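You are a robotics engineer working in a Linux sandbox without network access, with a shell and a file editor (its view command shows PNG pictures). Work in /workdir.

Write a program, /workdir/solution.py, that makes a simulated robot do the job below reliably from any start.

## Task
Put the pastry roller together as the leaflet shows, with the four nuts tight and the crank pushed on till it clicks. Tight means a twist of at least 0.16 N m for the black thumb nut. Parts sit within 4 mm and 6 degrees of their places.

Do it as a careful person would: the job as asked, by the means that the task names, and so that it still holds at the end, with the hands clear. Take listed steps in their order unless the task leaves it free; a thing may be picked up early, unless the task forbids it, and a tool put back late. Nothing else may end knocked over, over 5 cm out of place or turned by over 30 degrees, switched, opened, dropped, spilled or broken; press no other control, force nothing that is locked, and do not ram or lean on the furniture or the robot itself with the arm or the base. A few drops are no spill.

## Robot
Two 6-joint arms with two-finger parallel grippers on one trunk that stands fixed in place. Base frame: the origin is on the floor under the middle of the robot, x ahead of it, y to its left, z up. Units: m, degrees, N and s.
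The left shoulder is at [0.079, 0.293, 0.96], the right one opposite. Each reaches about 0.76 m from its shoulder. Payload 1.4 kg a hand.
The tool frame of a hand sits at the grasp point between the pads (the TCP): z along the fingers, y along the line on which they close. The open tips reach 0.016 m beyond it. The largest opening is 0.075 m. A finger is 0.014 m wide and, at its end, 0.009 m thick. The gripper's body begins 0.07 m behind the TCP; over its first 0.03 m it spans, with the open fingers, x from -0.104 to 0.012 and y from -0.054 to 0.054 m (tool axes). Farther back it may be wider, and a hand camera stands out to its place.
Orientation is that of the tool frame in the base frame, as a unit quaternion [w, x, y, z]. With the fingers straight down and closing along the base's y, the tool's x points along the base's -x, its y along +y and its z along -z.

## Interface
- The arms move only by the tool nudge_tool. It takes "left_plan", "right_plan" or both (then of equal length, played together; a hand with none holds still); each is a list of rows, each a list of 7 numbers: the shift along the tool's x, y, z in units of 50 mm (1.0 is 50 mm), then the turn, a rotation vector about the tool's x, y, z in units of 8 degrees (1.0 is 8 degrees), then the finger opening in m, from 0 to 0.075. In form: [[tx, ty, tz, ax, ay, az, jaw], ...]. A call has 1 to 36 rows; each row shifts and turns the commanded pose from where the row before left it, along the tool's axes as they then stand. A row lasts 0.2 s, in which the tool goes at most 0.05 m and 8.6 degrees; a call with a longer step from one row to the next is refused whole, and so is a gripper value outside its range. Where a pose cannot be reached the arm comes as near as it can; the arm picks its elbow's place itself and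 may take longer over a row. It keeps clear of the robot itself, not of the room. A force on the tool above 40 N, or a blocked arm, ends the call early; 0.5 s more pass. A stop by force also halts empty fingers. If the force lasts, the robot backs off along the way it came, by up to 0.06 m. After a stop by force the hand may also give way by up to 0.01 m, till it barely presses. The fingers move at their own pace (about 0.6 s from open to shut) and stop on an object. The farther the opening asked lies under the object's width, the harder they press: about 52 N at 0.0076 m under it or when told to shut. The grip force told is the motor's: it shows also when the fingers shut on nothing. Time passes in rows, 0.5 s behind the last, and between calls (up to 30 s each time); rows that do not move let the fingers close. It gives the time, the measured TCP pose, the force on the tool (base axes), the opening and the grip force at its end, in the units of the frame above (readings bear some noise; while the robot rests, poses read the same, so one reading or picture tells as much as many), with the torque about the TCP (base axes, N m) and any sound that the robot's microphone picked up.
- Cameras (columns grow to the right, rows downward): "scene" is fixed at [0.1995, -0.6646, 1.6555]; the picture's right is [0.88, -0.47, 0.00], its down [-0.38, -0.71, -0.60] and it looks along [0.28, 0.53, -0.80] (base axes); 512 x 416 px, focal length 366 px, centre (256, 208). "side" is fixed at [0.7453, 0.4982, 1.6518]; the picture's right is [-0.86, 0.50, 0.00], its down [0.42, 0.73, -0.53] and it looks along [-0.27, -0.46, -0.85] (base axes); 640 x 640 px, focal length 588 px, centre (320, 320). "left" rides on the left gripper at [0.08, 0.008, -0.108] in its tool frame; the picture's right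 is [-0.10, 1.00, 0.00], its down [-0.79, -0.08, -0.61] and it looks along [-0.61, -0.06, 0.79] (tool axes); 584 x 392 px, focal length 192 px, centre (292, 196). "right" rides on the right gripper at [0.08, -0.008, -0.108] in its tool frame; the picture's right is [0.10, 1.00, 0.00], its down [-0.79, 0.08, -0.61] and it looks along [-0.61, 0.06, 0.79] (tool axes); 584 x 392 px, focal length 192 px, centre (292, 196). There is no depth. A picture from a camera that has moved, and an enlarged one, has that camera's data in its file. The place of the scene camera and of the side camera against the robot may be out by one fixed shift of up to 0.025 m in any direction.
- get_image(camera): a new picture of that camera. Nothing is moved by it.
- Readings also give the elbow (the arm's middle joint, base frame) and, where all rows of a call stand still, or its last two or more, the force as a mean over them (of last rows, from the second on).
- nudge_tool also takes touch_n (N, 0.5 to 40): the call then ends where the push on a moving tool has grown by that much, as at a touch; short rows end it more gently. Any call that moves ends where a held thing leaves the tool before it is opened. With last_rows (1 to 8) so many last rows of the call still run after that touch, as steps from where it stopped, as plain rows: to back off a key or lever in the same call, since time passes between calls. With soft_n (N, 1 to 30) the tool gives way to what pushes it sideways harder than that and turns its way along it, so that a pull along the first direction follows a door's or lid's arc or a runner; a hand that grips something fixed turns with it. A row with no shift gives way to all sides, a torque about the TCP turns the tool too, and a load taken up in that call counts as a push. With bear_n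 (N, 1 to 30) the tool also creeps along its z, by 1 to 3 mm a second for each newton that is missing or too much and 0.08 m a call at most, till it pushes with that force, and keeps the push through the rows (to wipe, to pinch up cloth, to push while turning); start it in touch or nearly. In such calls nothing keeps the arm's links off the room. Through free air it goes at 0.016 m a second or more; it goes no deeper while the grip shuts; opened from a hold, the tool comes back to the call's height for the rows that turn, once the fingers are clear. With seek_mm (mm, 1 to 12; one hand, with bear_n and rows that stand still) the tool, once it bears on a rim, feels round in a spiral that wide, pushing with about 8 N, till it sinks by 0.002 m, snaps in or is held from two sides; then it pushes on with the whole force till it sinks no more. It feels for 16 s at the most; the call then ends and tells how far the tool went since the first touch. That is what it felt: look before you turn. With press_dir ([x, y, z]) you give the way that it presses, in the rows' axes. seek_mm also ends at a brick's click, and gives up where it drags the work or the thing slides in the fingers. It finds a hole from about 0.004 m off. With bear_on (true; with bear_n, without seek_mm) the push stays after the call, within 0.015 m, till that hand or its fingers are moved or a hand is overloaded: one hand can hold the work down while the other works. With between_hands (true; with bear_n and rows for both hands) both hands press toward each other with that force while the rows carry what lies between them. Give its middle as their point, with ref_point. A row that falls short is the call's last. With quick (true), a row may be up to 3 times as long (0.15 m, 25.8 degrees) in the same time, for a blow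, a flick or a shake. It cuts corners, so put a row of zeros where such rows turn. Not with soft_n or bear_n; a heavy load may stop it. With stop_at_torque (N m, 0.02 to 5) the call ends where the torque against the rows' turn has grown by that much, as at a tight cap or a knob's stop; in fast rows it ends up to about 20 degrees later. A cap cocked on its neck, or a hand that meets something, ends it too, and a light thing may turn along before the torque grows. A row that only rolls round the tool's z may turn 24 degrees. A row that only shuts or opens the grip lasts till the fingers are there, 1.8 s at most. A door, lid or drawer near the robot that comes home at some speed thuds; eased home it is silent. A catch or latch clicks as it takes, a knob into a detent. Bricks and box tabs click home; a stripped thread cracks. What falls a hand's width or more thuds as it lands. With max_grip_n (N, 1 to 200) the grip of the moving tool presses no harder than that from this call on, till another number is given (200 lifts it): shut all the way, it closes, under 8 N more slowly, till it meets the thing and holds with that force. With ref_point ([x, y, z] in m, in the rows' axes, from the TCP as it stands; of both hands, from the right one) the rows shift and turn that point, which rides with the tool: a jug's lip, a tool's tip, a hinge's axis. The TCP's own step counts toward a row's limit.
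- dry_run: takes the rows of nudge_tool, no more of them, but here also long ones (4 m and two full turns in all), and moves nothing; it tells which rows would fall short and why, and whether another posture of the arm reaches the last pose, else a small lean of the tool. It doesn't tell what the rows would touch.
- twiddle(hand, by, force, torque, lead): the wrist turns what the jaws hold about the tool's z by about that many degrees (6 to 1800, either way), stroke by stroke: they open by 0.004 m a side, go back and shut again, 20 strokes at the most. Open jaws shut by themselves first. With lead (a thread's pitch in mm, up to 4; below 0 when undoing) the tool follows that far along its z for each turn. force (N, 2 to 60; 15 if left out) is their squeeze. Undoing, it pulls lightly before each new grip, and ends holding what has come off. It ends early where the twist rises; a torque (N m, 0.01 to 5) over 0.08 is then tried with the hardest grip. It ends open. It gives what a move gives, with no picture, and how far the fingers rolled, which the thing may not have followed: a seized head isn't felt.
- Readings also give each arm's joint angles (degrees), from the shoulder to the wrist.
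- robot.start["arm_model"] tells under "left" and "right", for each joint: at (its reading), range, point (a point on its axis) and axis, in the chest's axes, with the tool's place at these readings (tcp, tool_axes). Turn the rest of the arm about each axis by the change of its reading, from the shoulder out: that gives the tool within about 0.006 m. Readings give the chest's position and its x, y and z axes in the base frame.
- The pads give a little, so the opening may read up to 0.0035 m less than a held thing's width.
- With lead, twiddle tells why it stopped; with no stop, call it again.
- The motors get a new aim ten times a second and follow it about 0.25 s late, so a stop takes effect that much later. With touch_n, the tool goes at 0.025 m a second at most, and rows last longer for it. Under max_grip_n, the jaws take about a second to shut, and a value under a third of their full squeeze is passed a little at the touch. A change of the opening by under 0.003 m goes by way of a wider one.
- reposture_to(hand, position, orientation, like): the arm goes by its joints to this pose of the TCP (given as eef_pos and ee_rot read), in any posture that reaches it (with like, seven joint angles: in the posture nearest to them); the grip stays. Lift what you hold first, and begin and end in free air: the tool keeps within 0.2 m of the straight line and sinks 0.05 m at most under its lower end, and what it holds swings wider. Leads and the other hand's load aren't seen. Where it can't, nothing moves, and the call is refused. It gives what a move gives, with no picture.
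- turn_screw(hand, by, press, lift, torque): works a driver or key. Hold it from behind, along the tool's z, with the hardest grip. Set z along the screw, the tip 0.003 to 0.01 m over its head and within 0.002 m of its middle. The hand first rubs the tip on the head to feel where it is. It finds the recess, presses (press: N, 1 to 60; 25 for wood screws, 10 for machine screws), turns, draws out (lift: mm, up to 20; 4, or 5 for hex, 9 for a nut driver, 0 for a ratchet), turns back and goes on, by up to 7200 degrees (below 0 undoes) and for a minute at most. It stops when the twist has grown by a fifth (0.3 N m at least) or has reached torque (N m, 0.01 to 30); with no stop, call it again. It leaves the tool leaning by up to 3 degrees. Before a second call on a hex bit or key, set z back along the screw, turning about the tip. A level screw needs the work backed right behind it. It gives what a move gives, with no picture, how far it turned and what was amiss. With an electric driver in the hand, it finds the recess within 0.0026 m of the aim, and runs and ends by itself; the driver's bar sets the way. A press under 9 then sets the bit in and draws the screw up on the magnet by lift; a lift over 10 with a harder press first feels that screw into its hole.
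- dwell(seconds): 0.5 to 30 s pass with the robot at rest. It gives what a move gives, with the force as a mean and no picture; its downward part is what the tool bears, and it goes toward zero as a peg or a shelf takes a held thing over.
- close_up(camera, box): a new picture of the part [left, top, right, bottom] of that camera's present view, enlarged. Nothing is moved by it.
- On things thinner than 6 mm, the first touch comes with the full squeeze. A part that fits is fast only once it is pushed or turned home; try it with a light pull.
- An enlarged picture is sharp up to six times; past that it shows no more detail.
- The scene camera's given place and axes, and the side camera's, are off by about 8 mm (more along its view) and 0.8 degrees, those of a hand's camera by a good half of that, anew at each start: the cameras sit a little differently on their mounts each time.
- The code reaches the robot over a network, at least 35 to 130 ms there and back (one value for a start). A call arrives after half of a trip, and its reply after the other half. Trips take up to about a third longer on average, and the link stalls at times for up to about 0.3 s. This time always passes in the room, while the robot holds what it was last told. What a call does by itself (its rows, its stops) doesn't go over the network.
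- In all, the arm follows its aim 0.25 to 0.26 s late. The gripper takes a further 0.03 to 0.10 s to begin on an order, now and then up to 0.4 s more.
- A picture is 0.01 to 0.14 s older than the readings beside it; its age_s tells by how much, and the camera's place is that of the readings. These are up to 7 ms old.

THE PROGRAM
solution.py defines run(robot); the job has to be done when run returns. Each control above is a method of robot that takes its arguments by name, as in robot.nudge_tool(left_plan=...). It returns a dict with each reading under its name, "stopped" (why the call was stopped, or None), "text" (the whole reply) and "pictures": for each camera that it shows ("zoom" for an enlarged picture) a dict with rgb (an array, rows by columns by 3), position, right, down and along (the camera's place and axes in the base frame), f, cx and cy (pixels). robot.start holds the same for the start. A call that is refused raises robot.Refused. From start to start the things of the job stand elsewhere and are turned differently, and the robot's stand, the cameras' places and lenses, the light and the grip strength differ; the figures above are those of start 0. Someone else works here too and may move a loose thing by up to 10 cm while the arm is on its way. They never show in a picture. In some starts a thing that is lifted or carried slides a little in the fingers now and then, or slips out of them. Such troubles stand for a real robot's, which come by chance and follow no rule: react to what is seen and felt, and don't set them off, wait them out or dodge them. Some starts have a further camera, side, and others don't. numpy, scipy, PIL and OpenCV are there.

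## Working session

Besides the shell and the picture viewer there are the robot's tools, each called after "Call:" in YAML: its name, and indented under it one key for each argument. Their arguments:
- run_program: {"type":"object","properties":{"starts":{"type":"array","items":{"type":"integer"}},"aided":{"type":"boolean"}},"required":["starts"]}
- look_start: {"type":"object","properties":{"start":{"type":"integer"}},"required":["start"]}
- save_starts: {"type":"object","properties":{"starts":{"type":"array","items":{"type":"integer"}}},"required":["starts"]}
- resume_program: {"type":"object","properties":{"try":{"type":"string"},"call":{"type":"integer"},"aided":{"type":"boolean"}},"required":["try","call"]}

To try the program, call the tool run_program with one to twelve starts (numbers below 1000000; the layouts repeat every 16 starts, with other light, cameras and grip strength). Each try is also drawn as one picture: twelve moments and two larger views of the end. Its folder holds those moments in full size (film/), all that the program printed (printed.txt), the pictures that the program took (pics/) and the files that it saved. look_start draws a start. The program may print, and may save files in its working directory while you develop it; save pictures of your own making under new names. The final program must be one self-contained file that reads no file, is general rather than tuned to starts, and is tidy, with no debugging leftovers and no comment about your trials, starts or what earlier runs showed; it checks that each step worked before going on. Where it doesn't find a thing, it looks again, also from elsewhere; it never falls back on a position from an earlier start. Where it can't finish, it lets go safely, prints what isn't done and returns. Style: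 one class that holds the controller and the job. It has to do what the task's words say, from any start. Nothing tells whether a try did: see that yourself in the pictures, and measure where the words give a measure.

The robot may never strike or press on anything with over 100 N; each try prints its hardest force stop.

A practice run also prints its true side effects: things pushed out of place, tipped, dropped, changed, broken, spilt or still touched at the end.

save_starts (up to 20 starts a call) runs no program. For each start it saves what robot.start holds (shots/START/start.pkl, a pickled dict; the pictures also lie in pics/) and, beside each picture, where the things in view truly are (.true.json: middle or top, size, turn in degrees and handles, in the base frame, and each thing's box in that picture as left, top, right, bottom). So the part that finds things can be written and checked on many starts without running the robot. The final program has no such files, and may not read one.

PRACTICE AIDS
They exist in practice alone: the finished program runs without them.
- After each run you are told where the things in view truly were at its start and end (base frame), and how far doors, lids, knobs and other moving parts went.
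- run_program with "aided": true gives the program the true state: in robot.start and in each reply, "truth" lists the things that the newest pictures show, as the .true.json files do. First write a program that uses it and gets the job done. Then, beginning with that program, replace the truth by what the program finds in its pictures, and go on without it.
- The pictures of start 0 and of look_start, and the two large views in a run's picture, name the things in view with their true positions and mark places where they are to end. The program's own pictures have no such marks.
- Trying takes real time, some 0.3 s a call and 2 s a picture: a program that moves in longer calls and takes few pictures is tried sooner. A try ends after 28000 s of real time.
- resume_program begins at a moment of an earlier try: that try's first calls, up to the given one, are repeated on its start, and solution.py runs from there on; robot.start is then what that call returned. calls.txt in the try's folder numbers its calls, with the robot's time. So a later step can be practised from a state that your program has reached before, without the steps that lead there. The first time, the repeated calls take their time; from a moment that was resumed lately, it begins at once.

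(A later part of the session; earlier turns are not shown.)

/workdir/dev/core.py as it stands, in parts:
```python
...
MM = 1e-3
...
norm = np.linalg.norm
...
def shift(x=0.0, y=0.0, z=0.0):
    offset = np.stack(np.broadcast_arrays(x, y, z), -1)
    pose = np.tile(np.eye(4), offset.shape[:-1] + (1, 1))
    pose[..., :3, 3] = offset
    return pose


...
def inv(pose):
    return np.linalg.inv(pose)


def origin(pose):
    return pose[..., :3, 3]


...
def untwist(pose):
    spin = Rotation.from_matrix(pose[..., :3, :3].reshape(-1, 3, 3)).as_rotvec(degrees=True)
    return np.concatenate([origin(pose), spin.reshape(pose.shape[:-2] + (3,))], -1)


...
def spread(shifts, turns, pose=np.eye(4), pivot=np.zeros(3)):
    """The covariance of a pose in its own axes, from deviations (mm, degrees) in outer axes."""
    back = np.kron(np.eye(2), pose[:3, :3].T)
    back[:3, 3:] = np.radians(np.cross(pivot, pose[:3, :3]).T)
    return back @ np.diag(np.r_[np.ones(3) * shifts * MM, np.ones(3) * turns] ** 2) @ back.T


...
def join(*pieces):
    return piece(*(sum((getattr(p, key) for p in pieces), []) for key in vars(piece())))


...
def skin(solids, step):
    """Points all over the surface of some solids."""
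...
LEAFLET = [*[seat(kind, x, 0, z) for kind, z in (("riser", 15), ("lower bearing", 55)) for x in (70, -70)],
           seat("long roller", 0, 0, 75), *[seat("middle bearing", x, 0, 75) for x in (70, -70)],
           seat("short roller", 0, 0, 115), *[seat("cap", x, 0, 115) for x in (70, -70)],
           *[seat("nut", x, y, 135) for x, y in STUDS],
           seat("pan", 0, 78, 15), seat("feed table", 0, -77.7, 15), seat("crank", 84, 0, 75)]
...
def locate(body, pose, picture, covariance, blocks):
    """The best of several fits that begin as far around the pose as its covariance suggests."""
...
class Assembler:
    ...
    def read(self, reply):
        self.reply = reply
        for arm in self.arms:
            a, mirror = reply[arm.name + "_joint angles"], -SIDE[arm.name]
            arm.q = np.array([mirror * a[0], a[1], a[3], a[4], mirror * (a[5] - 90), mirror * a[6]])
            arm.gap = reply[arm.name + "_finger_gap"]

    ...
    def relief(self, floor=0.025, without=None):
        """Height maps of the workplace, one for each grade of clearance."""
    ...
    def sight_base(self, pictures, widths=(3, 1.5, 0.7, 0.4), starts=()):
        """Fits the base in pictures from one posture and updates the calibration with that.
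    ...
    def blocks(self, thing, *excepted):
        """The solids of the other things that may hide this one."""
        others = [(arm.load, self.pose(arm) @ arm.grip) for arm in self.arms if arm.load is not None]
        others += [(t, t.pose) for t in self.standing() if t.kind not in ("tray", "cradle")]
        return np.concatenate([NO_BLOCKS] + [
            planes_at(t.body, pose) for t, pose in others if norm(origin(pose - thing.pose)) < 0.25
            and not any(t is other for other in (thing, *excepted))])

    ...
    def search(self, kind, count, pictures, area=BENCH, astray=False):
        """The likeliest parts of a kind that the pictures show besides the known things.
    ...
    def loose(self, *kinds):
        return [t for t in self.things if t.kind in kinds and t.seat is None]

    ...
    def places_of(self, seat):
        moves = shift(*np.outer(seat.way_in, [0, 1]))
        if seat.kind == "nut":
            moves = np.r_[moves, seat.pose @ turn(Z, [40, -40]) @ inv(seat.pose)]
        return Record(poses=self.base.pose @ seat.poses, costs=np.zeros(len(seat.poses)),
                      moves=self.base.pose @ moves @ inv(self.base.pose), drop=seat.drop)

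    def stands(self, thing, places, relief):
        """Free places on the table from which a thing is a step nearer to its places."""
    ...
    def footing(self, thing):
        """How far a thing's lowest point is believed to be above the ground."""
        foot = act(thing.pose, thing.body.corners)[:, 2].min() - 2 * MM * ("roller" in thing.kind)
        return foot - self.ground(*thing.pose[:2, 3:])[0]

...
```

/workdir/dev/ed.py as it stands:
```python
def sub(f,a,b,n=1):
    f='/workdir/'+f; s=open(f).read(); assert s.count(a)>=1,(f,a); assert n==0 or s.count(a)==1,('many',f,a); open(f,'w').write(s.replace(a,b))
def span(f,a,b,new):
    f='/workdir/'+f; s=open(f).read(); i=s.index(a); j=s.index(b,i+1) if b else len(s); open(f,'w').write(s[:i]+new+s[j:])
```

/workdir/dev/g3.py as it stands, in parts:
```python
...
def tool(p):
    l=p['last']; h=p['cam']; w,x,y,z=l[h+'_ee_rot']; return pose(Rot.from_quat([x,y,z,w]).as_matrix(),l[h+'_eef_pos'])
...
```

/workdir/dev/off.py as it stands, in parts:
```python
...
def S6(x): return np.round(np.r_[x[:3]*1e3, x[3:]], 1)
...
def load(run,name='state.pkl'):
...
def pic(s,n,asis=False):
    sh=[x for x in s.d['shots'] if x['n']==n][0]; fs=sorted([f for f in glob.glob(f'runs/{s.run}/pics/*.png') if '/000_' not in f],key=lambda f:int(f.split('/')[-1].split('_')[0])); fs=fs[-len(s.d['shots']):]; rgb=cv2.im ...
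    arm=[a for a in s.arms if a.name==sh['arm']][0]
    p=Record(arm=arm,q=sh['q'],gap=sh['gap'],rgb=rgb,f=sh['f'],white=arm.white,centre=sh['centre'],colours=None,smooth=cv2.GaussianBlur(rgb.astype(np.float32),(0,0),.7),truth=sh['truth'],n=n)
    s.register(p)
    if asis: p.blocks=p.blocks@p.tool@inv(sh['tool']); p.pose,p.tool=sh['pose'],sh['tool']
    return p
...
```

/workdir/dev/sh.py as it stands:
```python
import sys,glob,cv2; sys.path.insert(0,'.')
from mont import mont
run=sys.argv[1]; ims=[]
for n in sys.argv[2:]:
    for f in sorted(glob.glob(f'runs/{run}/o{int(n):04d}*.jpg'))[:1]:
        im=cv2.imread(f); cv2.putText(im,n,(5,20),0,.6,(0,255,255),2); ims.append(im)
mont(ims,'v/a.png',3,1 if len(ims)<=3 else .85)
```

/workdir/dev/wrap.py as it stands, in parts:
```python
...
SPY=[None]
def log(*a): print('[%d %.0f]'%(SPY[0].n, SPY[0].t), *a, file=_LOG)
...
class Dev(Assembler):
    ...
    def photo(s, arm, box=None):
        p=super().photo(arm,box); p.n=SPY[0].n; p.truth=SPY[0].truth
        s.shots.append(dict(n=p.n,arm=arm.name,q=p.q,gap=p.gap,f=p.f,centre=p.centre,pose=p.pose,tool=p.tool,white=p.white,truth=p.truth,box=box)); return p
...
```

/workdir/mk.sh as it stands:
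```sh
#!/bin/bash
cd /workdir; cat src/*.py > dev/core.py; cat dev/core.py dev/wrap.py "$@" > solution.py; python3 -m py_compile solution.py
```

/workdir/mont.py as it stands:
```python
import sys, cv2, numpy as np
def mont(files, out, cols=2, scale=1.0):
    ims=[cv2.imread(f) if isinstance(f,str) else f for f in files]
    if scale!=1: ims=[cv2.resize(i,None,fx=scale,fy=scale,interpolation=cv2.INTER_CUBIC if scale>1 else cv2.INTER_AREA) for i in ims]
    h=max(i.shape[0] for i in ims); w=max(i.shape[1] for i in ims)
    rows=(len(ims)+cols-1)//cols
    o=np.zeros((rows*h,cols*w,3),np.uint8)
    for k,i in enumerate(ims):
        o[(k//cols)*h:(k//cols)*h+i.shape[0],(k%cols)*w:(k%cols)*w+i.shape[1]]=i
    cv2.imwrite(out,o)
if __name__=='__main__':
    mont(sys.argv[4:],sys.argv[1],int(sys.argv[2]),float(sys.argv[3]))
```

View /workdir/v/a.png

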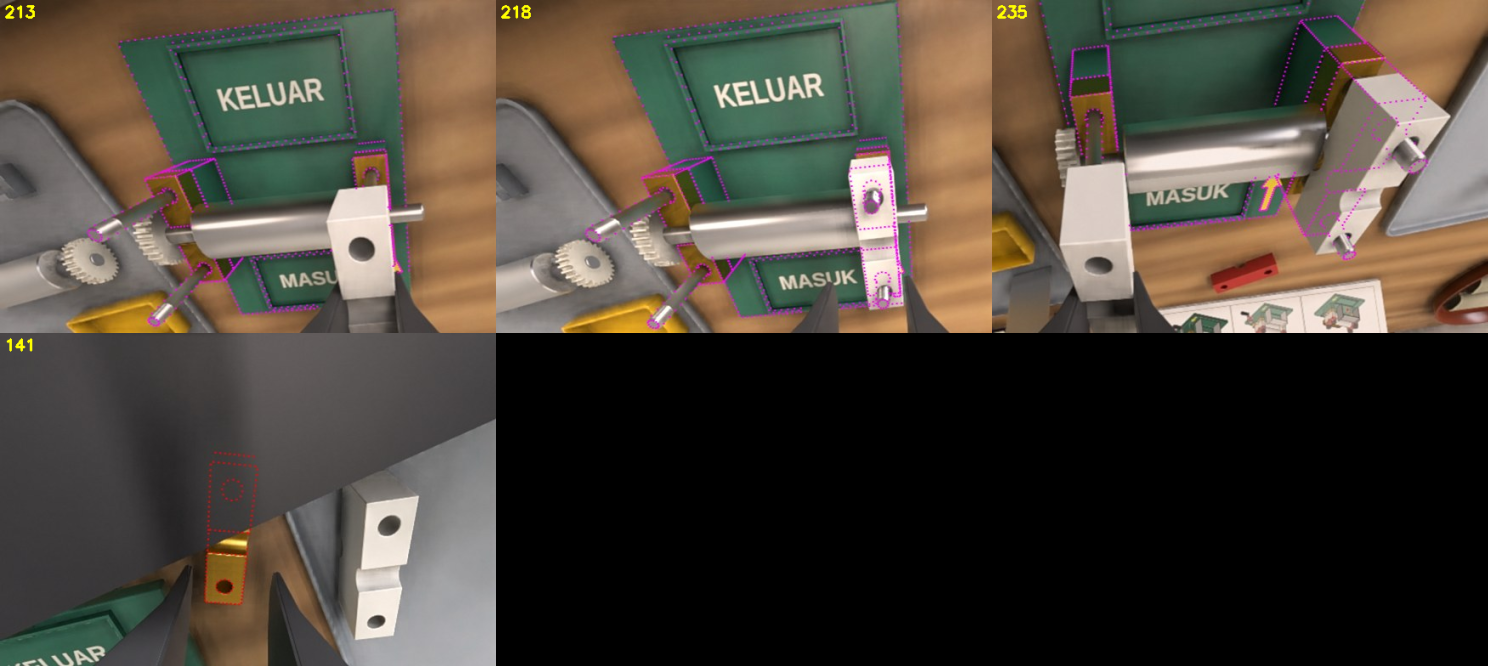

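```bash
cd /workdir && awk -F'[][ ]' '($2>=372 && $2<=412)|| ($2>=55 && $2<=63)' runs/032_start28/log.txt | cut -c1-170 | grep -v thing | head -40; echo; awk -F'[][ ]' '$2>=160 && $2<=200' runs/032_start29/log.txt | cut -c1-170
```

```text
[58 83] search cap 12 [542.5  -5.8 740.6  16.4   1.8] 0.67 [448.8 394.3 744.1  91.6   1.9] 0.64
[58 83] search lower bearing 12 [201.8 103.  740.1  60.    0.1] 0.69 [336.3 240.5 739.4  91.1   1.1] 0.63
[58 83] search riser 12 [337.5 178.3 739.6  54.4   1.6] 0.65 [227.6 358.6 741.9  76.2   0.3] 0.48
[58 83] search pan 12 [ 396.5 -296.2  744.5   90.7    2.2] 0.75
[58 83] search middle bearing 12 [240.5 169.6 746.4  74.    0.4] 0.62 [298.2 500.9 741.2  72.4   2.1] 0.43
[58 83] search short roller 12 [ 315.2 -360.5  773.5  -89.3    0.1] 0.57 [ 240.4 -361.5  775.5   90.5    0.7] 0.42
[58 83] search crank 12 [ 403.6 -395.9  757.6  -88.6    2.2] 0.58
[58 83] search nut 12 [430.2 345.9 743.9   0.    0.3] 0.64 [275.6 298.9 744.2   0.    0.1] 0.60 [456.3 236.4 743.8   0.    0.3] 0.60 [214.7 429.  744.7   0.    0.1] 0.54
[58 83] search feed table 12 [ 512.3 -263.5  745.3    3.7    1.4] 0.58
[60 116] sight short roller pic 60 merit 0.46 score 0.51 share 1.00 moved [-1.   1.7  1.7 -0.   0.4  0.2] 
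[62 119] sight short roller pic 62 merit 0.25 score 0.29 share 1.00 moved [ 1.4  0.  -0.4 -0.   1.8  2.4] FAILED
[62 119] DUMP 0
[62 119] STEP 0 riser
[375 652] sight cap pic 375 merit 0.74 score 0.74 share 1.00 moved [ 0.7 -0.1 -3.2  0.2  0.4  0.2] 
[375 652] sight nut pic 375 merit 0.54 score 0.54 share 1.00 moved [ 0.2  1.2 -3.  -0.1  0.2 -0. ] 
[375 652] PICK cap left cost 6.9 skew 0 gap 42 tool [ 448.5  394.5  771.4 -178.3  178.5] grip [ 0.  0. 28.]
[377 655]   settle 0 [ 1.  -1.   0.3  0.   0.1  0.4] -> [ 1.  -1.   0.3  0.   0.1  0.4]
[380 664] SETBACK the fingers did not close on the cap
[386 672] search cap 3 [451.2 396.  745.4  90.7   1.5] 0.69
[386 672] REFIND cap [449.  395.1 743.5  91.8   1.5] -> [452.1 394.5 743.   90.1   1.8] 
[386 672] STEP 8 cap
[389 679] sight cap pic 389 merit 0.76 score 0.76 share 1.00 moved [1.8 2.3 1.6 0.7 1.5 1. ] 
[389 679] sight nut pic 389 merit 0.54 score 0.54 share 1.00 moved [ 0.7 -1.3 -0.1 -0.1  0.6 -0. ] 
[389 679] PICK cap left cost 8.4 skew 0 gap 42 tool [ 463.3  396.9  772.7 -178.9  178.9] grip [  0. -14.  28.]
[392 683]   settle 1 [ 1.6  0.8  1.2  0.3  0.5 -0. ] -> [ 0.9 -1.3  2.3  0.2  0.1  0.2]
[395 692] SETBACK the fingers did not close on the cap
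[401 700] search cap 3 [451.3 395.4 745.9  90.6   1.3] 0.69
[401 700] REFIND cap [449.7 396.3 744.5  91.1   1.1] -> [452.7 393.9 742.8  89.9   1.6] 
[401 700] STEP 8 cap
[404 706] sight cap pic 404 merit 0.73 score 0.73 share 1.00 moved [-0.1 -3.6  0.1  0.2  1.4 -0.6] 
[404 706] PICK cap left cost 10.1 skew 0 gap 42 tool [531.4  17.6 762.8 105.5 158.1] grip [ 0.  31.4 23.8]
[407 710]   settle 1 [-0.8 -0.7 -1.9  0.1  0.2 -0.2] -> [ 1.7 -2.3  3.6  0.3  0.2  0.3]
[410 713] inspect cap pic 410 merit 0.79 score 0.83 share 0.70 gap 20.9 moved [-2.2  0.1 -2.1 -0.  -1.1 -1.2] 
[412 718] inspect cap pic 412 merit 0.71 score 0.82 share 0.72 gap 20.9 moved [ 0.2  0.  -0.3  0.   0.1  0.2] 

[160 244] base right pic 160 score 0.51 share 0.96 innov [ 0.5 -1.3  0.3 -0.   0.  -0.4] -> [ 416.11 -182.97  739.12   27.46] 
[160 244] SEATED lower bearing [ 0.3  0.2 -0.3 -1.1 -0.2  0.1] merits [0.7  0.67 0.54 0.34 0.38 0.34]
[160 244] DUMP 4
[160 244] STEP 4 long roller
[163 249] sight long roller pic 163 merit 0.50 score 0.50 share 1.00 moved [ 3.8 -0.6  1.6 -0.1 -2.2 -0.4] 
[163 249] sight short roller pic 163 merit 0.42 score 0.43 share 0.83 moved [ 4.3  0.6 -0.4 -0.1 -0.4 -0.1] 
[163 249] PICK long roller right cost 1.9 skew 0 gap 59 tool [ 273.6 -504.4  776.7   90.7  162.9] grip [-20.3   0.    8.7]
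[166 253]   settle 1 [-0.  -1.3 -1.3  0.  -0.1  0.3] -> [-0.3  1.8  0.7 -0.1 -0.1 -0. ]
[169 256] inspect long roller pic 169 merit 0.51 score 0.51 share 1.00 gap 37.8 moved [ 1.2  0.  -2.6  0.1  1.   0.2] 
[171 262] inspect long roller pic 171 merit 0.57 score 0.61 share 1.00 gap 37.8 moved [ 0.2 -0.  -0.5  0.  -0.   0. ] 
[172 262] base right pic 172 score 0.53 share 0.63 innov [-0.   0.2  0.3  0.1 -0.2  0. ] -> [ 416.17 -183.08  739.34   27.5 ] 
[173 263]   settle 1 [ 5.4 -3.3 -2.7  1.5  1.9 -0.3] -> [ 0.7 -0.8  0.4  0.   0.3  0. ]
[174 263] inspect long roller pic 174 merit 0.57 score 0.61 share 0.99 gap 37.8 moved [-0.1  0.  -0.   0.  -0.1 -0. ] 
[175 263] base right pic 175 score 0.49 share 0.64 innov [-0.4  0.5  0.3 -0.   0.4 -0.1] -> [ 416.05 -182.84  739.44   27.43] 
[180 270] base right pic 180 score 0.51 share 0.77 innov [ 0.3  0.5 -0.6  0.1 -0.2 -0.2] -> [ 416.02 -182.87  739.45   27.39] 
[180 270] SETBACK the long roller is not on the base
[182 272] base right pic 182 score 0.53 share 0.86 innov [-0.5  0.3 -0.9 -0.2  0.1 -0.4] -> [ 416.11 -182.78  739.41   27.31] 
[188 279] search long roller 3
```

```bash
cd /workdir && python3 dev/sh.py 032_start29 163 174 180 182; cp v/a.png v/b.png; sed -n 377,381p runs/032_start28/calls.txt | cut -c1-250; python3 dev/sh.py 032_start28 375 389 62
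```

```text
377 654.6 s nudge_tool
378 660.7 s nudge_tool
379 661.9 s nudge_tool
380 663.6 s nudge_tool
381 665.8 s nudge_tool
```

View /workdir/v/b.png

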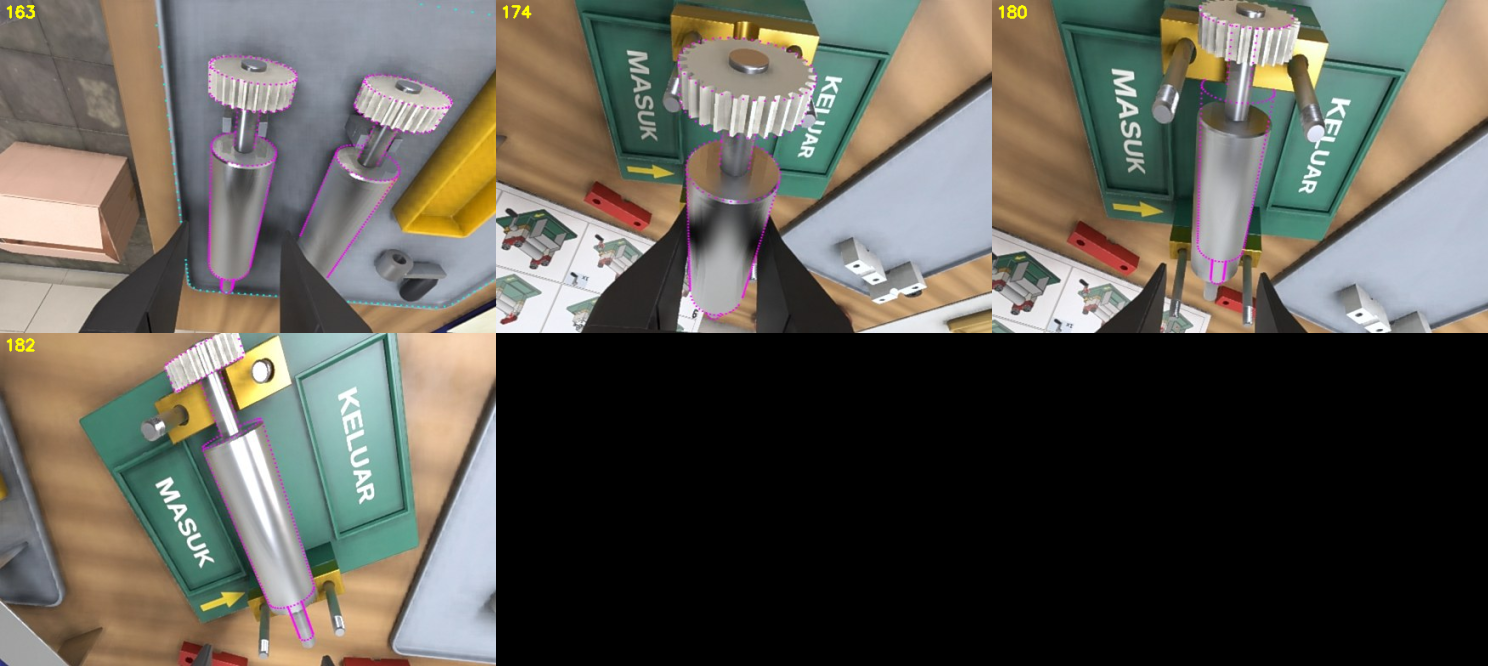

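View /workdir/v/a.png

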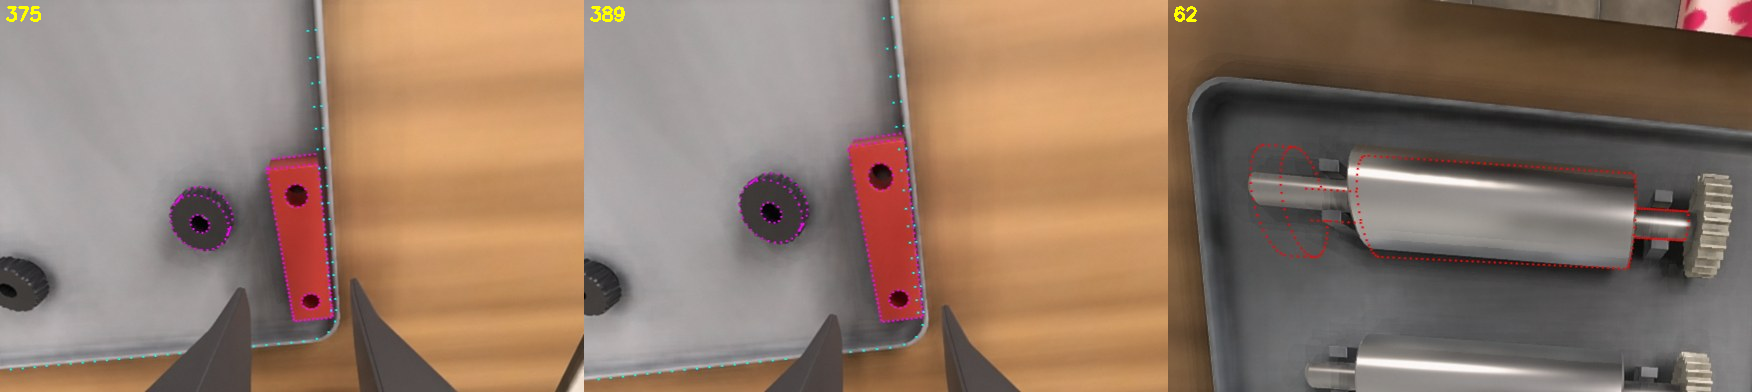

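```bash
cd /workdir && awk -F'[][ ]' '$2>=385' runs/032_start22/log.txt | grep -v 'settle 0\|inspect' | cut -c1-150 | awk 'NR<=22 || NR>=0' | grep -v '  settle' | head -70
```

```text
[386 610]   stroke 70 (70, False) T [0.09, -0.13, 0.01] F [0.7, -0.5, 0.5] gap 26.6
[392 630]   stroke 70 (70, False) T [-0.01, 0.07, 0.05] F [2.1, 0.2, 0.6] gap 26.1
[397 648]   stroke 70 (70, False) T [0.15, -0.31, 0.05] F [1.3, 0.1, 0.1] gap 26.3
[401 666]   stroke 70 (70, False) T [-0.04, -0.11, 0.03] F [3.1, -0.3, 0.0] gap 26.1
[405 684]   stroke 70 (70, False) T [0.03, 0.0, 0.04] F [1.2, -0.3, 0.3] gap 26.0
[409 702]   stroke 70 (70, False) T [0.19, -0.5, 0.04] F [-1.8, -1.4, -0.2] gap 26.2
[415 721]   stroke 70 (70, False) T [-0.05, 0.34, 0.04] F [3.9, -0.7, 0.4] gap 26.1
[419 739]   stroke 70 (70, False) T [0.03, -0.01, 0.06] F [3.8, 0.2, 0.2] gap 26.4
[423 757]   stroke 70 (70, False) T [0.04, -0.04, 0.03] F [2.5, 0.5, 0.1] gap 26.6
[427 771]    STOPPED nudge_tool stopped in row 15 (right hand): the torque grew by the amount asked; the commanded pose is now the measured one
[431 776]   stroke 70 (34, True) T [-0.01, 0.05, 0.51] F [-1.7, -0.8, -0.4] gap 26.6
[434 778] base right pic 434 score 0.64 share 0.82 innov [ 0.6 -0.4 -0.6 -0.1 -0.1 -0.1] -> [ 435.05 -110.27  741.57  -86.1 ] 
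[434 778] SEATED nut [ 0.2 -0.8  0.4 -0.4  0.5 -0. ] merits [0.67 0.67]
[434 778] DUMP 11
[434 778] STEP 11 nut
[438 796] sight nut pic 438 merit 0.66 score 0.66 share 1.00 moved [ 1.   0.9 -0.4  0.  -0.4 -0. ] 
[438 796] PICK nut left cost 7.9 skew 0 gap 48 tool [565.1 286.6 768.8 -75.  179.7] grip [ 0. -0. 23.]
[448 812] sight nut pic 448 merit 0.64 score 0.69 share 1.00 moved [-0.4  0.4  0.1 -0.1  0.  -0. ] 
[452 823] sight nut pic 452 merit 0.73 score 0.78 share 1.00 moved [-1.4  1.2  0.  -0.2 -0.1  0. ] 
[452 823] PICK nut right cost 2.3 skew 0 gap 48 tool [ 339.9   32.5  764.6 -150.   179.7] grip [-0. -0. 23.]
[461 836] base right pic 461 score 0.63 share 0.77 innov [ 1.8  0.7 -0.6 -0.4 -0.1 -0.1] -> [ 435.32 -110.57  741.88  -86.11] 
[465 838] base right pic 465 score 0.64 share 0.75 innov [ 1.5  1.  -0.1 -0.3 -0.1 -0.1] -> [ 435.58 -110.81  741.95  -86.14] 
[475 863] base right pic 475 score 0.65 share 0.77 innov [-0.1  0.5 -0.2 -0.2 -0.1  0. ] -> [ 435.69 -110.81  742.11  -86.13] 
[475 863] SEATED nut [-0.2 -1.8  5.   0.5  0.2 -0. ] merits [0.56 0.68]
[476 863] base right pic 476 score 0.65 share 0.77 innov [-0.   0.2 -0.2 -0.2 -0.   0. ] -> [ 435.78 -110.81  742.24  -86.13] 
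[479 874]   stroke 70 (70, False) T [0.02, 0.09, 0.04] F [3.7, 0.3, 0.4] gap 26.7
[483 892]   stroke 70 (70, False) T [0.34, -0.41, 0.04] F [0.3, 0.0, 0.1] gap 26.6
[487 910]   stroke 70 (70, False) T [0.21, -0.18, 0.02] F [-0.4, -1.7, -0.9] gap 26.9
[491 928]   stroke 70 (70, False) T [0.07, 0.28, 0.05] F [3.0, 0.0, -0.2] gap 26.3
[495 946]   stroke 70 (70, False) T [0.06, 0.18, 0.05] F [1.6, -0.9, 0.4] gap 26.1
[500 964]   stroke 70 (70, False) T [0.33, -0.41, 0.08] F [0.3, -0.3, -0.6] gap 25.9
[504 982]   stroke 70 (70, False) T [0.25, -0.53, 0.09] F [-0.3, -0.1, 0.7] gap 26.3
[509 1001]   stroke 70 (70, False) T [0.27, -0.37, 0.01] F [0.0, -0.6, -0.5] gap 26.0
[513 1019]   stroke 70 (70, False) T [0.23, -0.61, 0.02] F [0.1, -0.4, -0.5] gap 26.2
[517 1037]    STOPPED nudge_tool stopped in row 34 (right hand): the torque grew by the amount asked; the commanded pose is now the measured one
[518 1038]   stroke 70 (70, False) T [0.04, -0.01, 0.27] F [1.4, -0.5, 0.3] gap 26.4
[523 1051]    STOPPED nudge_tool stopped in row 3 (right hand): the torque grew by the amount asked; the commanded pose is now the measured one
[525 1053]   stroke 70 (4, True) T [0.28, -0.26, 0.42] F [-1.4, -2.4, 0.8] gap 26.9
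[528 1056] base right pic 528 score 0.65 share 0.76 innov [-0.8 -0.9  0.1 -0.2 -0.1  0.2] -> [ 435.69 -110.63  742.29  -86.09] 
[528 1056] SEATED nut [ 0.9 -0.5  1.2  0.7  0.5  0. ] merits [0.67 0.66]
[528 1056] DUMP 12
[528 1056] STEP 12 nut
[532 1069] sight nut pic 532 merit 0.79 score 0.79 share 1.00 moved [-1.2 -2.   1.2  0.4  0.1 -0. ] 
[532 1069] sight nut pic 532 merit 0.79 score 0.79 share 0.91 moved [-2.9 -1.4  0.1 -0.2  0.4  0. ] 
[532 1069] PICK nut left cost 12.1 skew 0 gap 48 tool [ 578.7  179.2  768.1 -165.3  150.4] grip [-4.3 -1.2 21.8]
[538 1075] SETBACK there is no room to put the nut down
[538 1075] SETBACK there is no room to put the nut down
[538 1075] SETBACK there is no room to put the nut down
[538 1075] SETBACK there is no room to put the nut down
[538 1075] SETBACK there is no room to put the nut down
```

```bash
cd /workdir && grep -E 'STEP|SETBACK|SEATED|PRESS|PICK|STOP|NOTE' runs/032_start19/log.txt | awk -F'[][ ]' '$2>=100' | grep -v 'STOPPED nudge_tool torque\|STEP' | cut -c1-130 | tail -42; tail -5 runs/032_start19/log.txt | cut -c1-170
```

```text
[167 267] SEATED lower bearing [-0.   0.4 -0.5  0.3 -0.5  0.2] merits [0.7  0.69 0.41 0.38 0.36 0.3 ]
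[171 276] PICK long roller right cost 8.7 skew 0 gap 59 tool [ 280.  -457.4  778.    90.   163.8] grip [-5.3  0.   8.7]
[188 295] SEATED long roller [ 0.4 -0.3  1.1 -0.  -0.6 -0.1] merits [0.6]
[191 305] PICK middle bearing right cost 6.6 skew 0 gap 42 tool [ 588.   -68.7  786.4 -114.4  142.1] grip [ 0.   5.5 42.6]
[209 325] SEATED middle bearing [-0.  -0.5  0.4 -0.3 -0.1  0.2] merits [0.83 0.73 0.4  0.33 0.3  0.29]
[213 333] SETBACK the middle bearing is not where it was
[222 345] PICK middle bearing left cost 3.6 skew 0 gap 42 tool [ 424.   161.8  788.1 -153.7  156.8] grip [ 0.   3.4 43.8]
[248 370] SEATED middle bearing [ 0.2 -0.6  0.3 -0.  -0.  -0.2] merits [0.83 0.82 0.4  0.38 0.28 0.31]
[252 379] PICK short roller right cost 3.3 skew 0 gap 59 tool [ 355.7 -444.1  779.    90.   173.3] grip [-16.8   0.    8.9]
[270 398] SEATED short roller [-0.5 -0.2  1.1 -0.  -0.8  0. ] merits [0.67]
[273 403] PICK cap right cost 4.4 skew 0 gap 42 tool [ 542.5 -215.9  767.4   84.7  179.3] grip [ 0.   0.  24.5]
[289 420] SEATED cap [-0.2  0.3  0.2 -1.  -0.1 -0.1] merits [0.72 0.7  0.58 0.5 ]
[293 428] PICK cap left cost 7.2 skew 0 gap 42 tool [ 482.   117.6  772.4 -110.1  159.3] grip [ 0.   3.4 23.8]
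[328 457] SEATED cap [ 0.1  0.3 -0.4 -0.2  0.1 -0.3] merits [0.82 0.74 0.31 0.38]
[332 470] PICK nut right cost 16.0 skew 8 gap 41 tool [ 256.7   61.5  769.3 -135.   171.6] grip [-0. -0. 23.]
[359 510] SEATED nut [-0.4 -1.1  3.5 -0.1  0.1  0. ] merits [0.59 0.66]
[406 681]    STOPPED nudge_tool stopped in row 15 (right hand): the torque grew by the amount asked; the commanded pose is now the
[414 689] SEATED nut [ 0.2  0.2  0.3 -0.1  0.1  0. ] merits [0.69 0.64]
[418 705] PICK nut left cost 11.4 skew 0 gap 48 tool [254.5 205.3 768.4 180.  178.5] grip [-0.  0. 23.]
[432 729] PICK nut right cost 2.3 skew 0 gap 48 tool [313.3  91.  768.5 165.  179.9] grip [-0.  0. 23.]
[453 768] SEATED nut [-0.7 -1.   3.8  0.1  0.3 -0. ] merits [0.63 0.69]
[496 936]    STOPPED nudge_tool stopped in row 13 (right hand): the torque grew by the amount asked; the commanded pose is now the
[503 943] SEATED nut [ 0.7 -0.5  0.5 -0.  -0.2 -0. ] merits [0.61 0.6 ]
[507 954] PICK nut left cost 11.5 skew 0 gap 48 tool [612.7 107.4 762.6 149.3 142.3] grip [-4.7  2.7 21.1]
[518 967]    NOTE left hand out of reach, approached as far as the arm can row 1 (row 1: joint 4 at its end (1 is at the shoulder)
[522 969]    NOTE left hand out of reach, approached as far as the arm can row 1 (row 1: joint 4 at its end (1 is at the shoulder)
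[527 972]    NOTE left hand out of reach, approached as far as the arm can row 1 (row 1: joint 4 at its end (1 is at the shoulder)
[532 974]    NOTE left hand out of reach, approached as far as the arm can row 1 (row 1: joint 4 at its end (1 is at the shoulder)
[543 1007] SEATED nut [-0.9 -1.3  3.9 -0.1 -0.3  0. ] merits [0.59 0.65]
[588 1181]    STOPPED nudge_tool stopped in row 33 (right hand): the torque grew by the amount asked; the commanded pose is now th
[595 1196]    STOPPED nudge_tool stopped in row 3 (right hand): the torque grew by the amount asked; the commanded pose is now the
[605 1206] SEATED nut [ 0.3  1.4  1.3  0.4 -0.3  0. ] merits [0.65 0.65]
[612 1226] PICK nut left cost 9.6 skew 0 gap 48 tool [479.9 266.2 768.4 -90.  179. ] grip [-0. -0. 23.]
[628 1259] PICK nut right cost 2.5 skew 0 gap 48 tool [328.3 102.5 768.3 -30.  179.6] grip [-0.  0. 23.]
[649 1294] SEATED nut [-0.8 -1.5  2.6  1.  -0.6  0. ] merits [0.48 0.54]
[694 1464]    STOPPED nudge_tool stopped in row 13 (right hand): the torque grew by the amount asked; the commanded pose is now th
[705 1476] SEATED nut [ 0.2 -0.   1.2 -0.1 -0.2  0. ] merits [0.69 0.66]
[708 1485] PICK pan right cost 3.6 skew 0 gap 23 tool [ 407.9 -401.3  769.7   90.2  178.5] grip [ 0.  25.5 25. ]
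[726 1509] SEATED pan [ 0.8  0.5  0.5 -0.6 -0.4 -0.1] merits [0.7  0.79 0.74 0.76 0.39 0.26 0.28 0.28]
[729 1517] PICK feed table right cost 3.5 skew 0 gap 74 tool [ 545.6 -421.8  829.2 -178.2  159.4] grip [-3.4  0.  85.3]
[746 1537] SEATED feed table [-1.6 -0.8 -0.7 -0.1 -0.   0.1] merits [0.61 0.62 0.29 0.28 0.28 0.3  0.31 0.37]
[750 1548] PICK crank right cost 8.8 skew 0 gap 42 tool [ 491.8 -544.5  765.9   90.8  168.9] grip [42.8 50.  10.9]
[746 1537] base right pic 746 score 0.62 share 0.51 innov [-0.8 -0.8  0.2 -0.3  0.3  0. ] -> [ 345.54 -160.46  741.    -93.26] 
[746 1537] SEATED feed table [-1.6 -0.8 -0.7 -0.1 -0.   0.1] merits [0.61 0.62 0.29 0.28 0.28 0.3  0.31 0.37]
[746 1537] DUMP 16
[750 1548] sight crank pic 750 merit 0.57 score 0.57 share 1.00 moved [ 1.7 -3.9 -1.  -1.7 -2.1 -0.5] 
[750 1548] PICK crank right cost 8.8 skew 0 gap 42 tool [ 491.8 -544.5  765.9   90.8  168.9] grip [42.8 50.  10.9]
```

```bash
cd /workdir && export OMP_NUM_THREADS=1 && cat > dev/p4.py <<'E'
from off import *
import resource
s=load('032_start22','back538.pkl'); arm=s.arms[0]; t=arm.load; print(S6(untwist(inv(arm.grip))), 'mem',resource.getrusage(0).ru_maxrss/1e3)
print(open('runs/032_start22/log.txt').read().split('[532 1069] PICK')[1][:700])
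st=LEAFLET[12]; S=s.stands(t,s.places_of(st),s.relief(floor=-1)); print(np.isfinite(S.costs).sum(), S.poses[0], 'mem',resource.getrusage(0).ru_maxrss/1e3)
tools=S.poses@inv(arm.grip); tips=tools[:,2,:]@[0,0,.016,1]-np.abs(tools[:,2,0])*.007-np.abs(tools[:,2,1])*(.0184+.005); print((tips-S.poses[:,2,3])[:3]*1e3)
E
python3 dev/p4.py
cat > dev/p5.py <<'E'
# free height in sight vs. the offset found after the pick
from off import *
import re
for run in ('032_start19','032_start22','032_start28','032_start29'):
    L=open(f'runs/{run}/log.txt').read().split('\n'); dumps={}
    last=sorted(glob.glob(f'runs/{run}/*.pkl'),key=lambda f:len(pickle.load(open(f,'rb'))['shots']))[-1]; full=load(run,last.split('/')[-1]); step=0; out=[]
    for i,l in enumerate(L):
        if 'DUMP' in l: step=l.split()[-1]
        if 'PICK' not in l: continue
        kind=re.search(r'PICK (.*) (left|right)',l).group(1); n=int(l[1:].split()[0]); nxt=[x for x in L[i+1:i+4] if 'inspect' in x]
        if not nxt: continue
        mv=np.array(nxt[0].split('moved [')[1].split(']')[0].split(),float)
        s=load(run,f's{step}.pkl'); s.d=full.d; p=pic(s,n,True); tool=np.array(l.split('tool [')[1].split(']')[0].split(),float)
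        t=min(s.loose(kind),key=lambda t:norm(origin(t.pose)[:2]*1e3-tool[:2]))
        if norm(origin(t.pose)[:2]*1e3-tool[:2])>60: continue
        pose=shift(z=-s.footing(t))@t.pose; mid=t.body.skin.mean(0); r=[]
        for sz in (.5,3):
            f=locate(t.body,pose,p,spread(np.array([5,5,sz]),np.array([1.5,1.5,3]),pose,mid),s.blocks(t)); r.append((f.pose[2,3]-pose[2,3])*1e3)
        dz=(p.tool[:3,:3]@mv[:3])[2]
        out.append('%s %.1f %.1f|%.1f'%(kind[:4],r[0],r[1],r[0]+dz))
    print(run,'; '.join(out))
E
python3 dev/p5.py
```

```text
[ -7.   -2.1  19.5 -19.3 149.4   6.4] mem 149.668
 nut left cost 12.1 skew 0 gap 48 tool [ 578.7  179.2  768.1 -165.3  150.4] grip [-4.3 -1.2 21.8]
[535 1072]   settle 1 [ 2.3 -0.7 -0.3 -0.2  0.3  0.4] -> [ 1.9  0.3  1.6  0.   0.2 -0.4]
[538 1075] inspect nut pic 538 merit 0.88 score 0.88 share 1.00 gap 26.4 moved [-3.6  0.2 -0.6  0.8 -0.4 -0.5] 
[538 1075] SETBACK there is no room to put the nut down
[538 1075] SETBACK there is no room to put the nut down
[538 1075] SETBACK there is no room to put the nut down
[538 1075] SETBACK there is no room to put the nut down
[538 1075] SETBACK there is no room to put the nut down

4560 [[1.   0.   0.   0.38]
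 [0.   1.   0.   0.02]
 [0.   0.   1.   0.74]
 [0.   0.   0.   1.  ]] mem 212.064
[1.76 1.76 1.76]
032_start19 rise -0.8 -1.7|0.3; rise -0.8 -1.7|0.0; lowe -0.4 -0.9|3.5; lowe 0.2 0.4|0.7; long 1.5 2.0|2.2; midd -0.3 -0.4|1.0; midd -0.2 -0.1|2.8; shor -0.1 -0.3|-0.6; cap -0.3 -1.1|-1.2; cap -0.0 -5.2|-3.4; nut 0.1 1.5|-0.3; nut -0.1 -1.1|-2.0; nut 0.1 0.4|-1.4; nut 0.2 2.3|2.8; pan -0.2 -0.7|1.1; feed -2.7 -5.5|-3.3
032_start22 rise -0.7 -1.8|-1.3; rise -0.4 -0.8|5.2; lowe -0.0 -0.1|2.4; lowe -0.9 -3.3|-2.6; long -0.3 -0.5|1.4; midd -1.1 -2.4|-1.7; midd -2.2 -2.7|1.2; shor 0.5 2.0|1.8; cap -0.6 -1.6|1.1; cap -1.2 -3.0|-2.9; nut 0.1 0.2|0.8; nut 0.1 1.5|1.3; nut -0.1 -0.3|2.2
032_start28 rise -0.6 -2.9|-3.1; rise -0.6 -1.4|-1.3; lowe -0.3 -0.8|-0.6; lowe -0.1 -0.2|0.6; long 0.2 0.3|-1.1; midd 0.1 0.1|0.8; midd 1.7 3.3|4.8; shor 0.7 1.1|1.5; cap 0.0 0.2|2.8; cap 0.6 2.2|-1.4
032_start29 rise -1.4 -2.0|0.9; rise -1.1 -3.7|0.5; lowe -0.9 -2.8|-1.3; lowe -1.0 -3.1|-1.4; long 4.0 5.7|6.2
```

```bash
cd /workdir && export OMP_NUM_THREADS=1 && for r in 19 22 28 29; do for a in left right; do grep "base $a" runs/032_start$r/log.txt | awk '{print $8}' | sort -n | awk -v r=$r$a '{v[NR]=$1} END{print r,NR,v[1],v[int(NR/4)+1],v[int(NR/2)],v[NR]}'; done; done
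cat > dev/p5.py <<'E'
from off import *
rng=np.random.default_rng(0)
for run,pk,ns in (('032_start19','s16.pkl',(726,746)),('032_start22','s12.pkl',(461,528)),('032_start29','s4.pkl',(160,)),('032_start28','s6.pkl',(213,222))):
  for n in ns:
    out=[]
    for d in (0,5,10,20,40,80):
      s=load(run,pk); p=pic(s,n); a=rng.uniform(0,6.3); s.state=s.state.copy(); s.state[-4:-2]+=d*MM*np.array([np.cos(a),np.sin(a)]); 
      got=[]; f0=core.fit
      def spy(*a,**k): r=f0(*a,**k); got.append(r); return r
      core.fit=spy; s.sight_base([p]); core.fit=f0; out.append(got[0].score)
    print(run,n,np.array(out))
E
python3 dev/p5.py
```

```text
19left 30 0.49 0.50 0.55 0.71
19right 53 0.48 0.56 0.59 0.75
22left 26 0.56 0.61 0.67 0.74
22right 42 0.51 0.60 0.64 0.78
28left 38 0.32 0.39 0.47 0.67
28right 35 0.40 0.54 0.59 0.74
29left 18 0.53 0.60 0.61 0.72
29right 21 0.48 0.53 0.57 0.71
032_start19 726 [0.05 0.03 0.04 0.05 0.06 0.05]
032_start19 746 [0.03 0.05 0.04 0.08 0.09 0.03]
032_start22 461 [0.51 0.5  0.35 0.18 0.17 0.14]
032_start22 528 [0.09 0.08 0.1  0.07 0.08 0.05]
032_start29 160 [0.08 0.09 0.13 0.11 0.1  0.11]
032_start28 213 [0.03 0.04 0.05 0.03 0.03 0.02]
032_start28 222 [0.08 0.08 0.09 0.09 0.08 0.07]
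```

```bash
cd /workdir && ls runs/032_start29/pics | head -12 | tr '\n' ' '; ls runs/032_start29/pics | wc -l; ls runs/029_start28/pics | head -5 | tr '\n' ' '; cat runs/032_start29/pics/$(ls runs/032_start29/pics | grep json | tail -1) | head -c 600; python3 -c "
import pickle; d=pickle.load(open('runs/032_start29/state.pkl','rb')); print(len(d['shots']), [s['n'] for s in d['shots']][:12])"
```

```text
000_left.json 000_left.png 000_right.json 000_right.png 000_scene.json 000_scene.png 000_side.json 000_side.png 002_right.json 002_right.png 006_zoom.json 006_zoom.png 368
353_zoom.json 353_zoom.png 354_zoom.json 354_zoom.png 355_zoom.json {"position": [0.3067, -0.1601, 1.101], "right": [-0.0582, 0.9982, -0.005], "down": [0.6255, 0.0403, 0.7792], "along": [0.7781, 0.0423, -0.6268], "f": 384.1, "cx": 292.0, "cy": 392.0, "age_s": 0.021}180 [2, 5, 7, 9, 11, 13, 15, 17, 19, 22, 24, 25]
```

```bash
cd /workdir && export OMP_NUM_THREADS=1 && python3 - <<'E'
import sys; sys.path[:0]=['dev']
from ed import *
sub('dev/off.py',"fs=fs[-len(s.d['shots']):];","fs=fs[-len(open(f'runs/{s.run}/shots.txt').readlines()):] if glob.glob(f'runs/{s.run}/shots.txt') else fs;")
sub('dev/wrap.py',"p.n=SPY[0].n; p.truth=SPY[0].truth","p.n=SPY[0].n; p.truth=SPY[0].truth; open('shots.txt','a').write('%d\\n'%p.n)")
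E
python3 dev/p5.py
```

```text
032_start19 726 [0.57 0.57 0.33 0.24 0.23 0.19]
032_start19 746 [0.62 0.27 0.34 0.11 0.18 0.12]
032_start22 461 [0.63 0.62 0.36 0.18 0.21 0.15]
032_start22 528 [0.65 0.65 0.44 0.14 0.12 0.11]
032_start29 160 [0.51 0.52 0.35 0.22 0.12 0.05]
032_start28 213 [0.39 0.39 0.18 0.13 0.13 0.06]
032_start28 222 [0.48 0.47 0.3  0.14 0.15 0.07]
```

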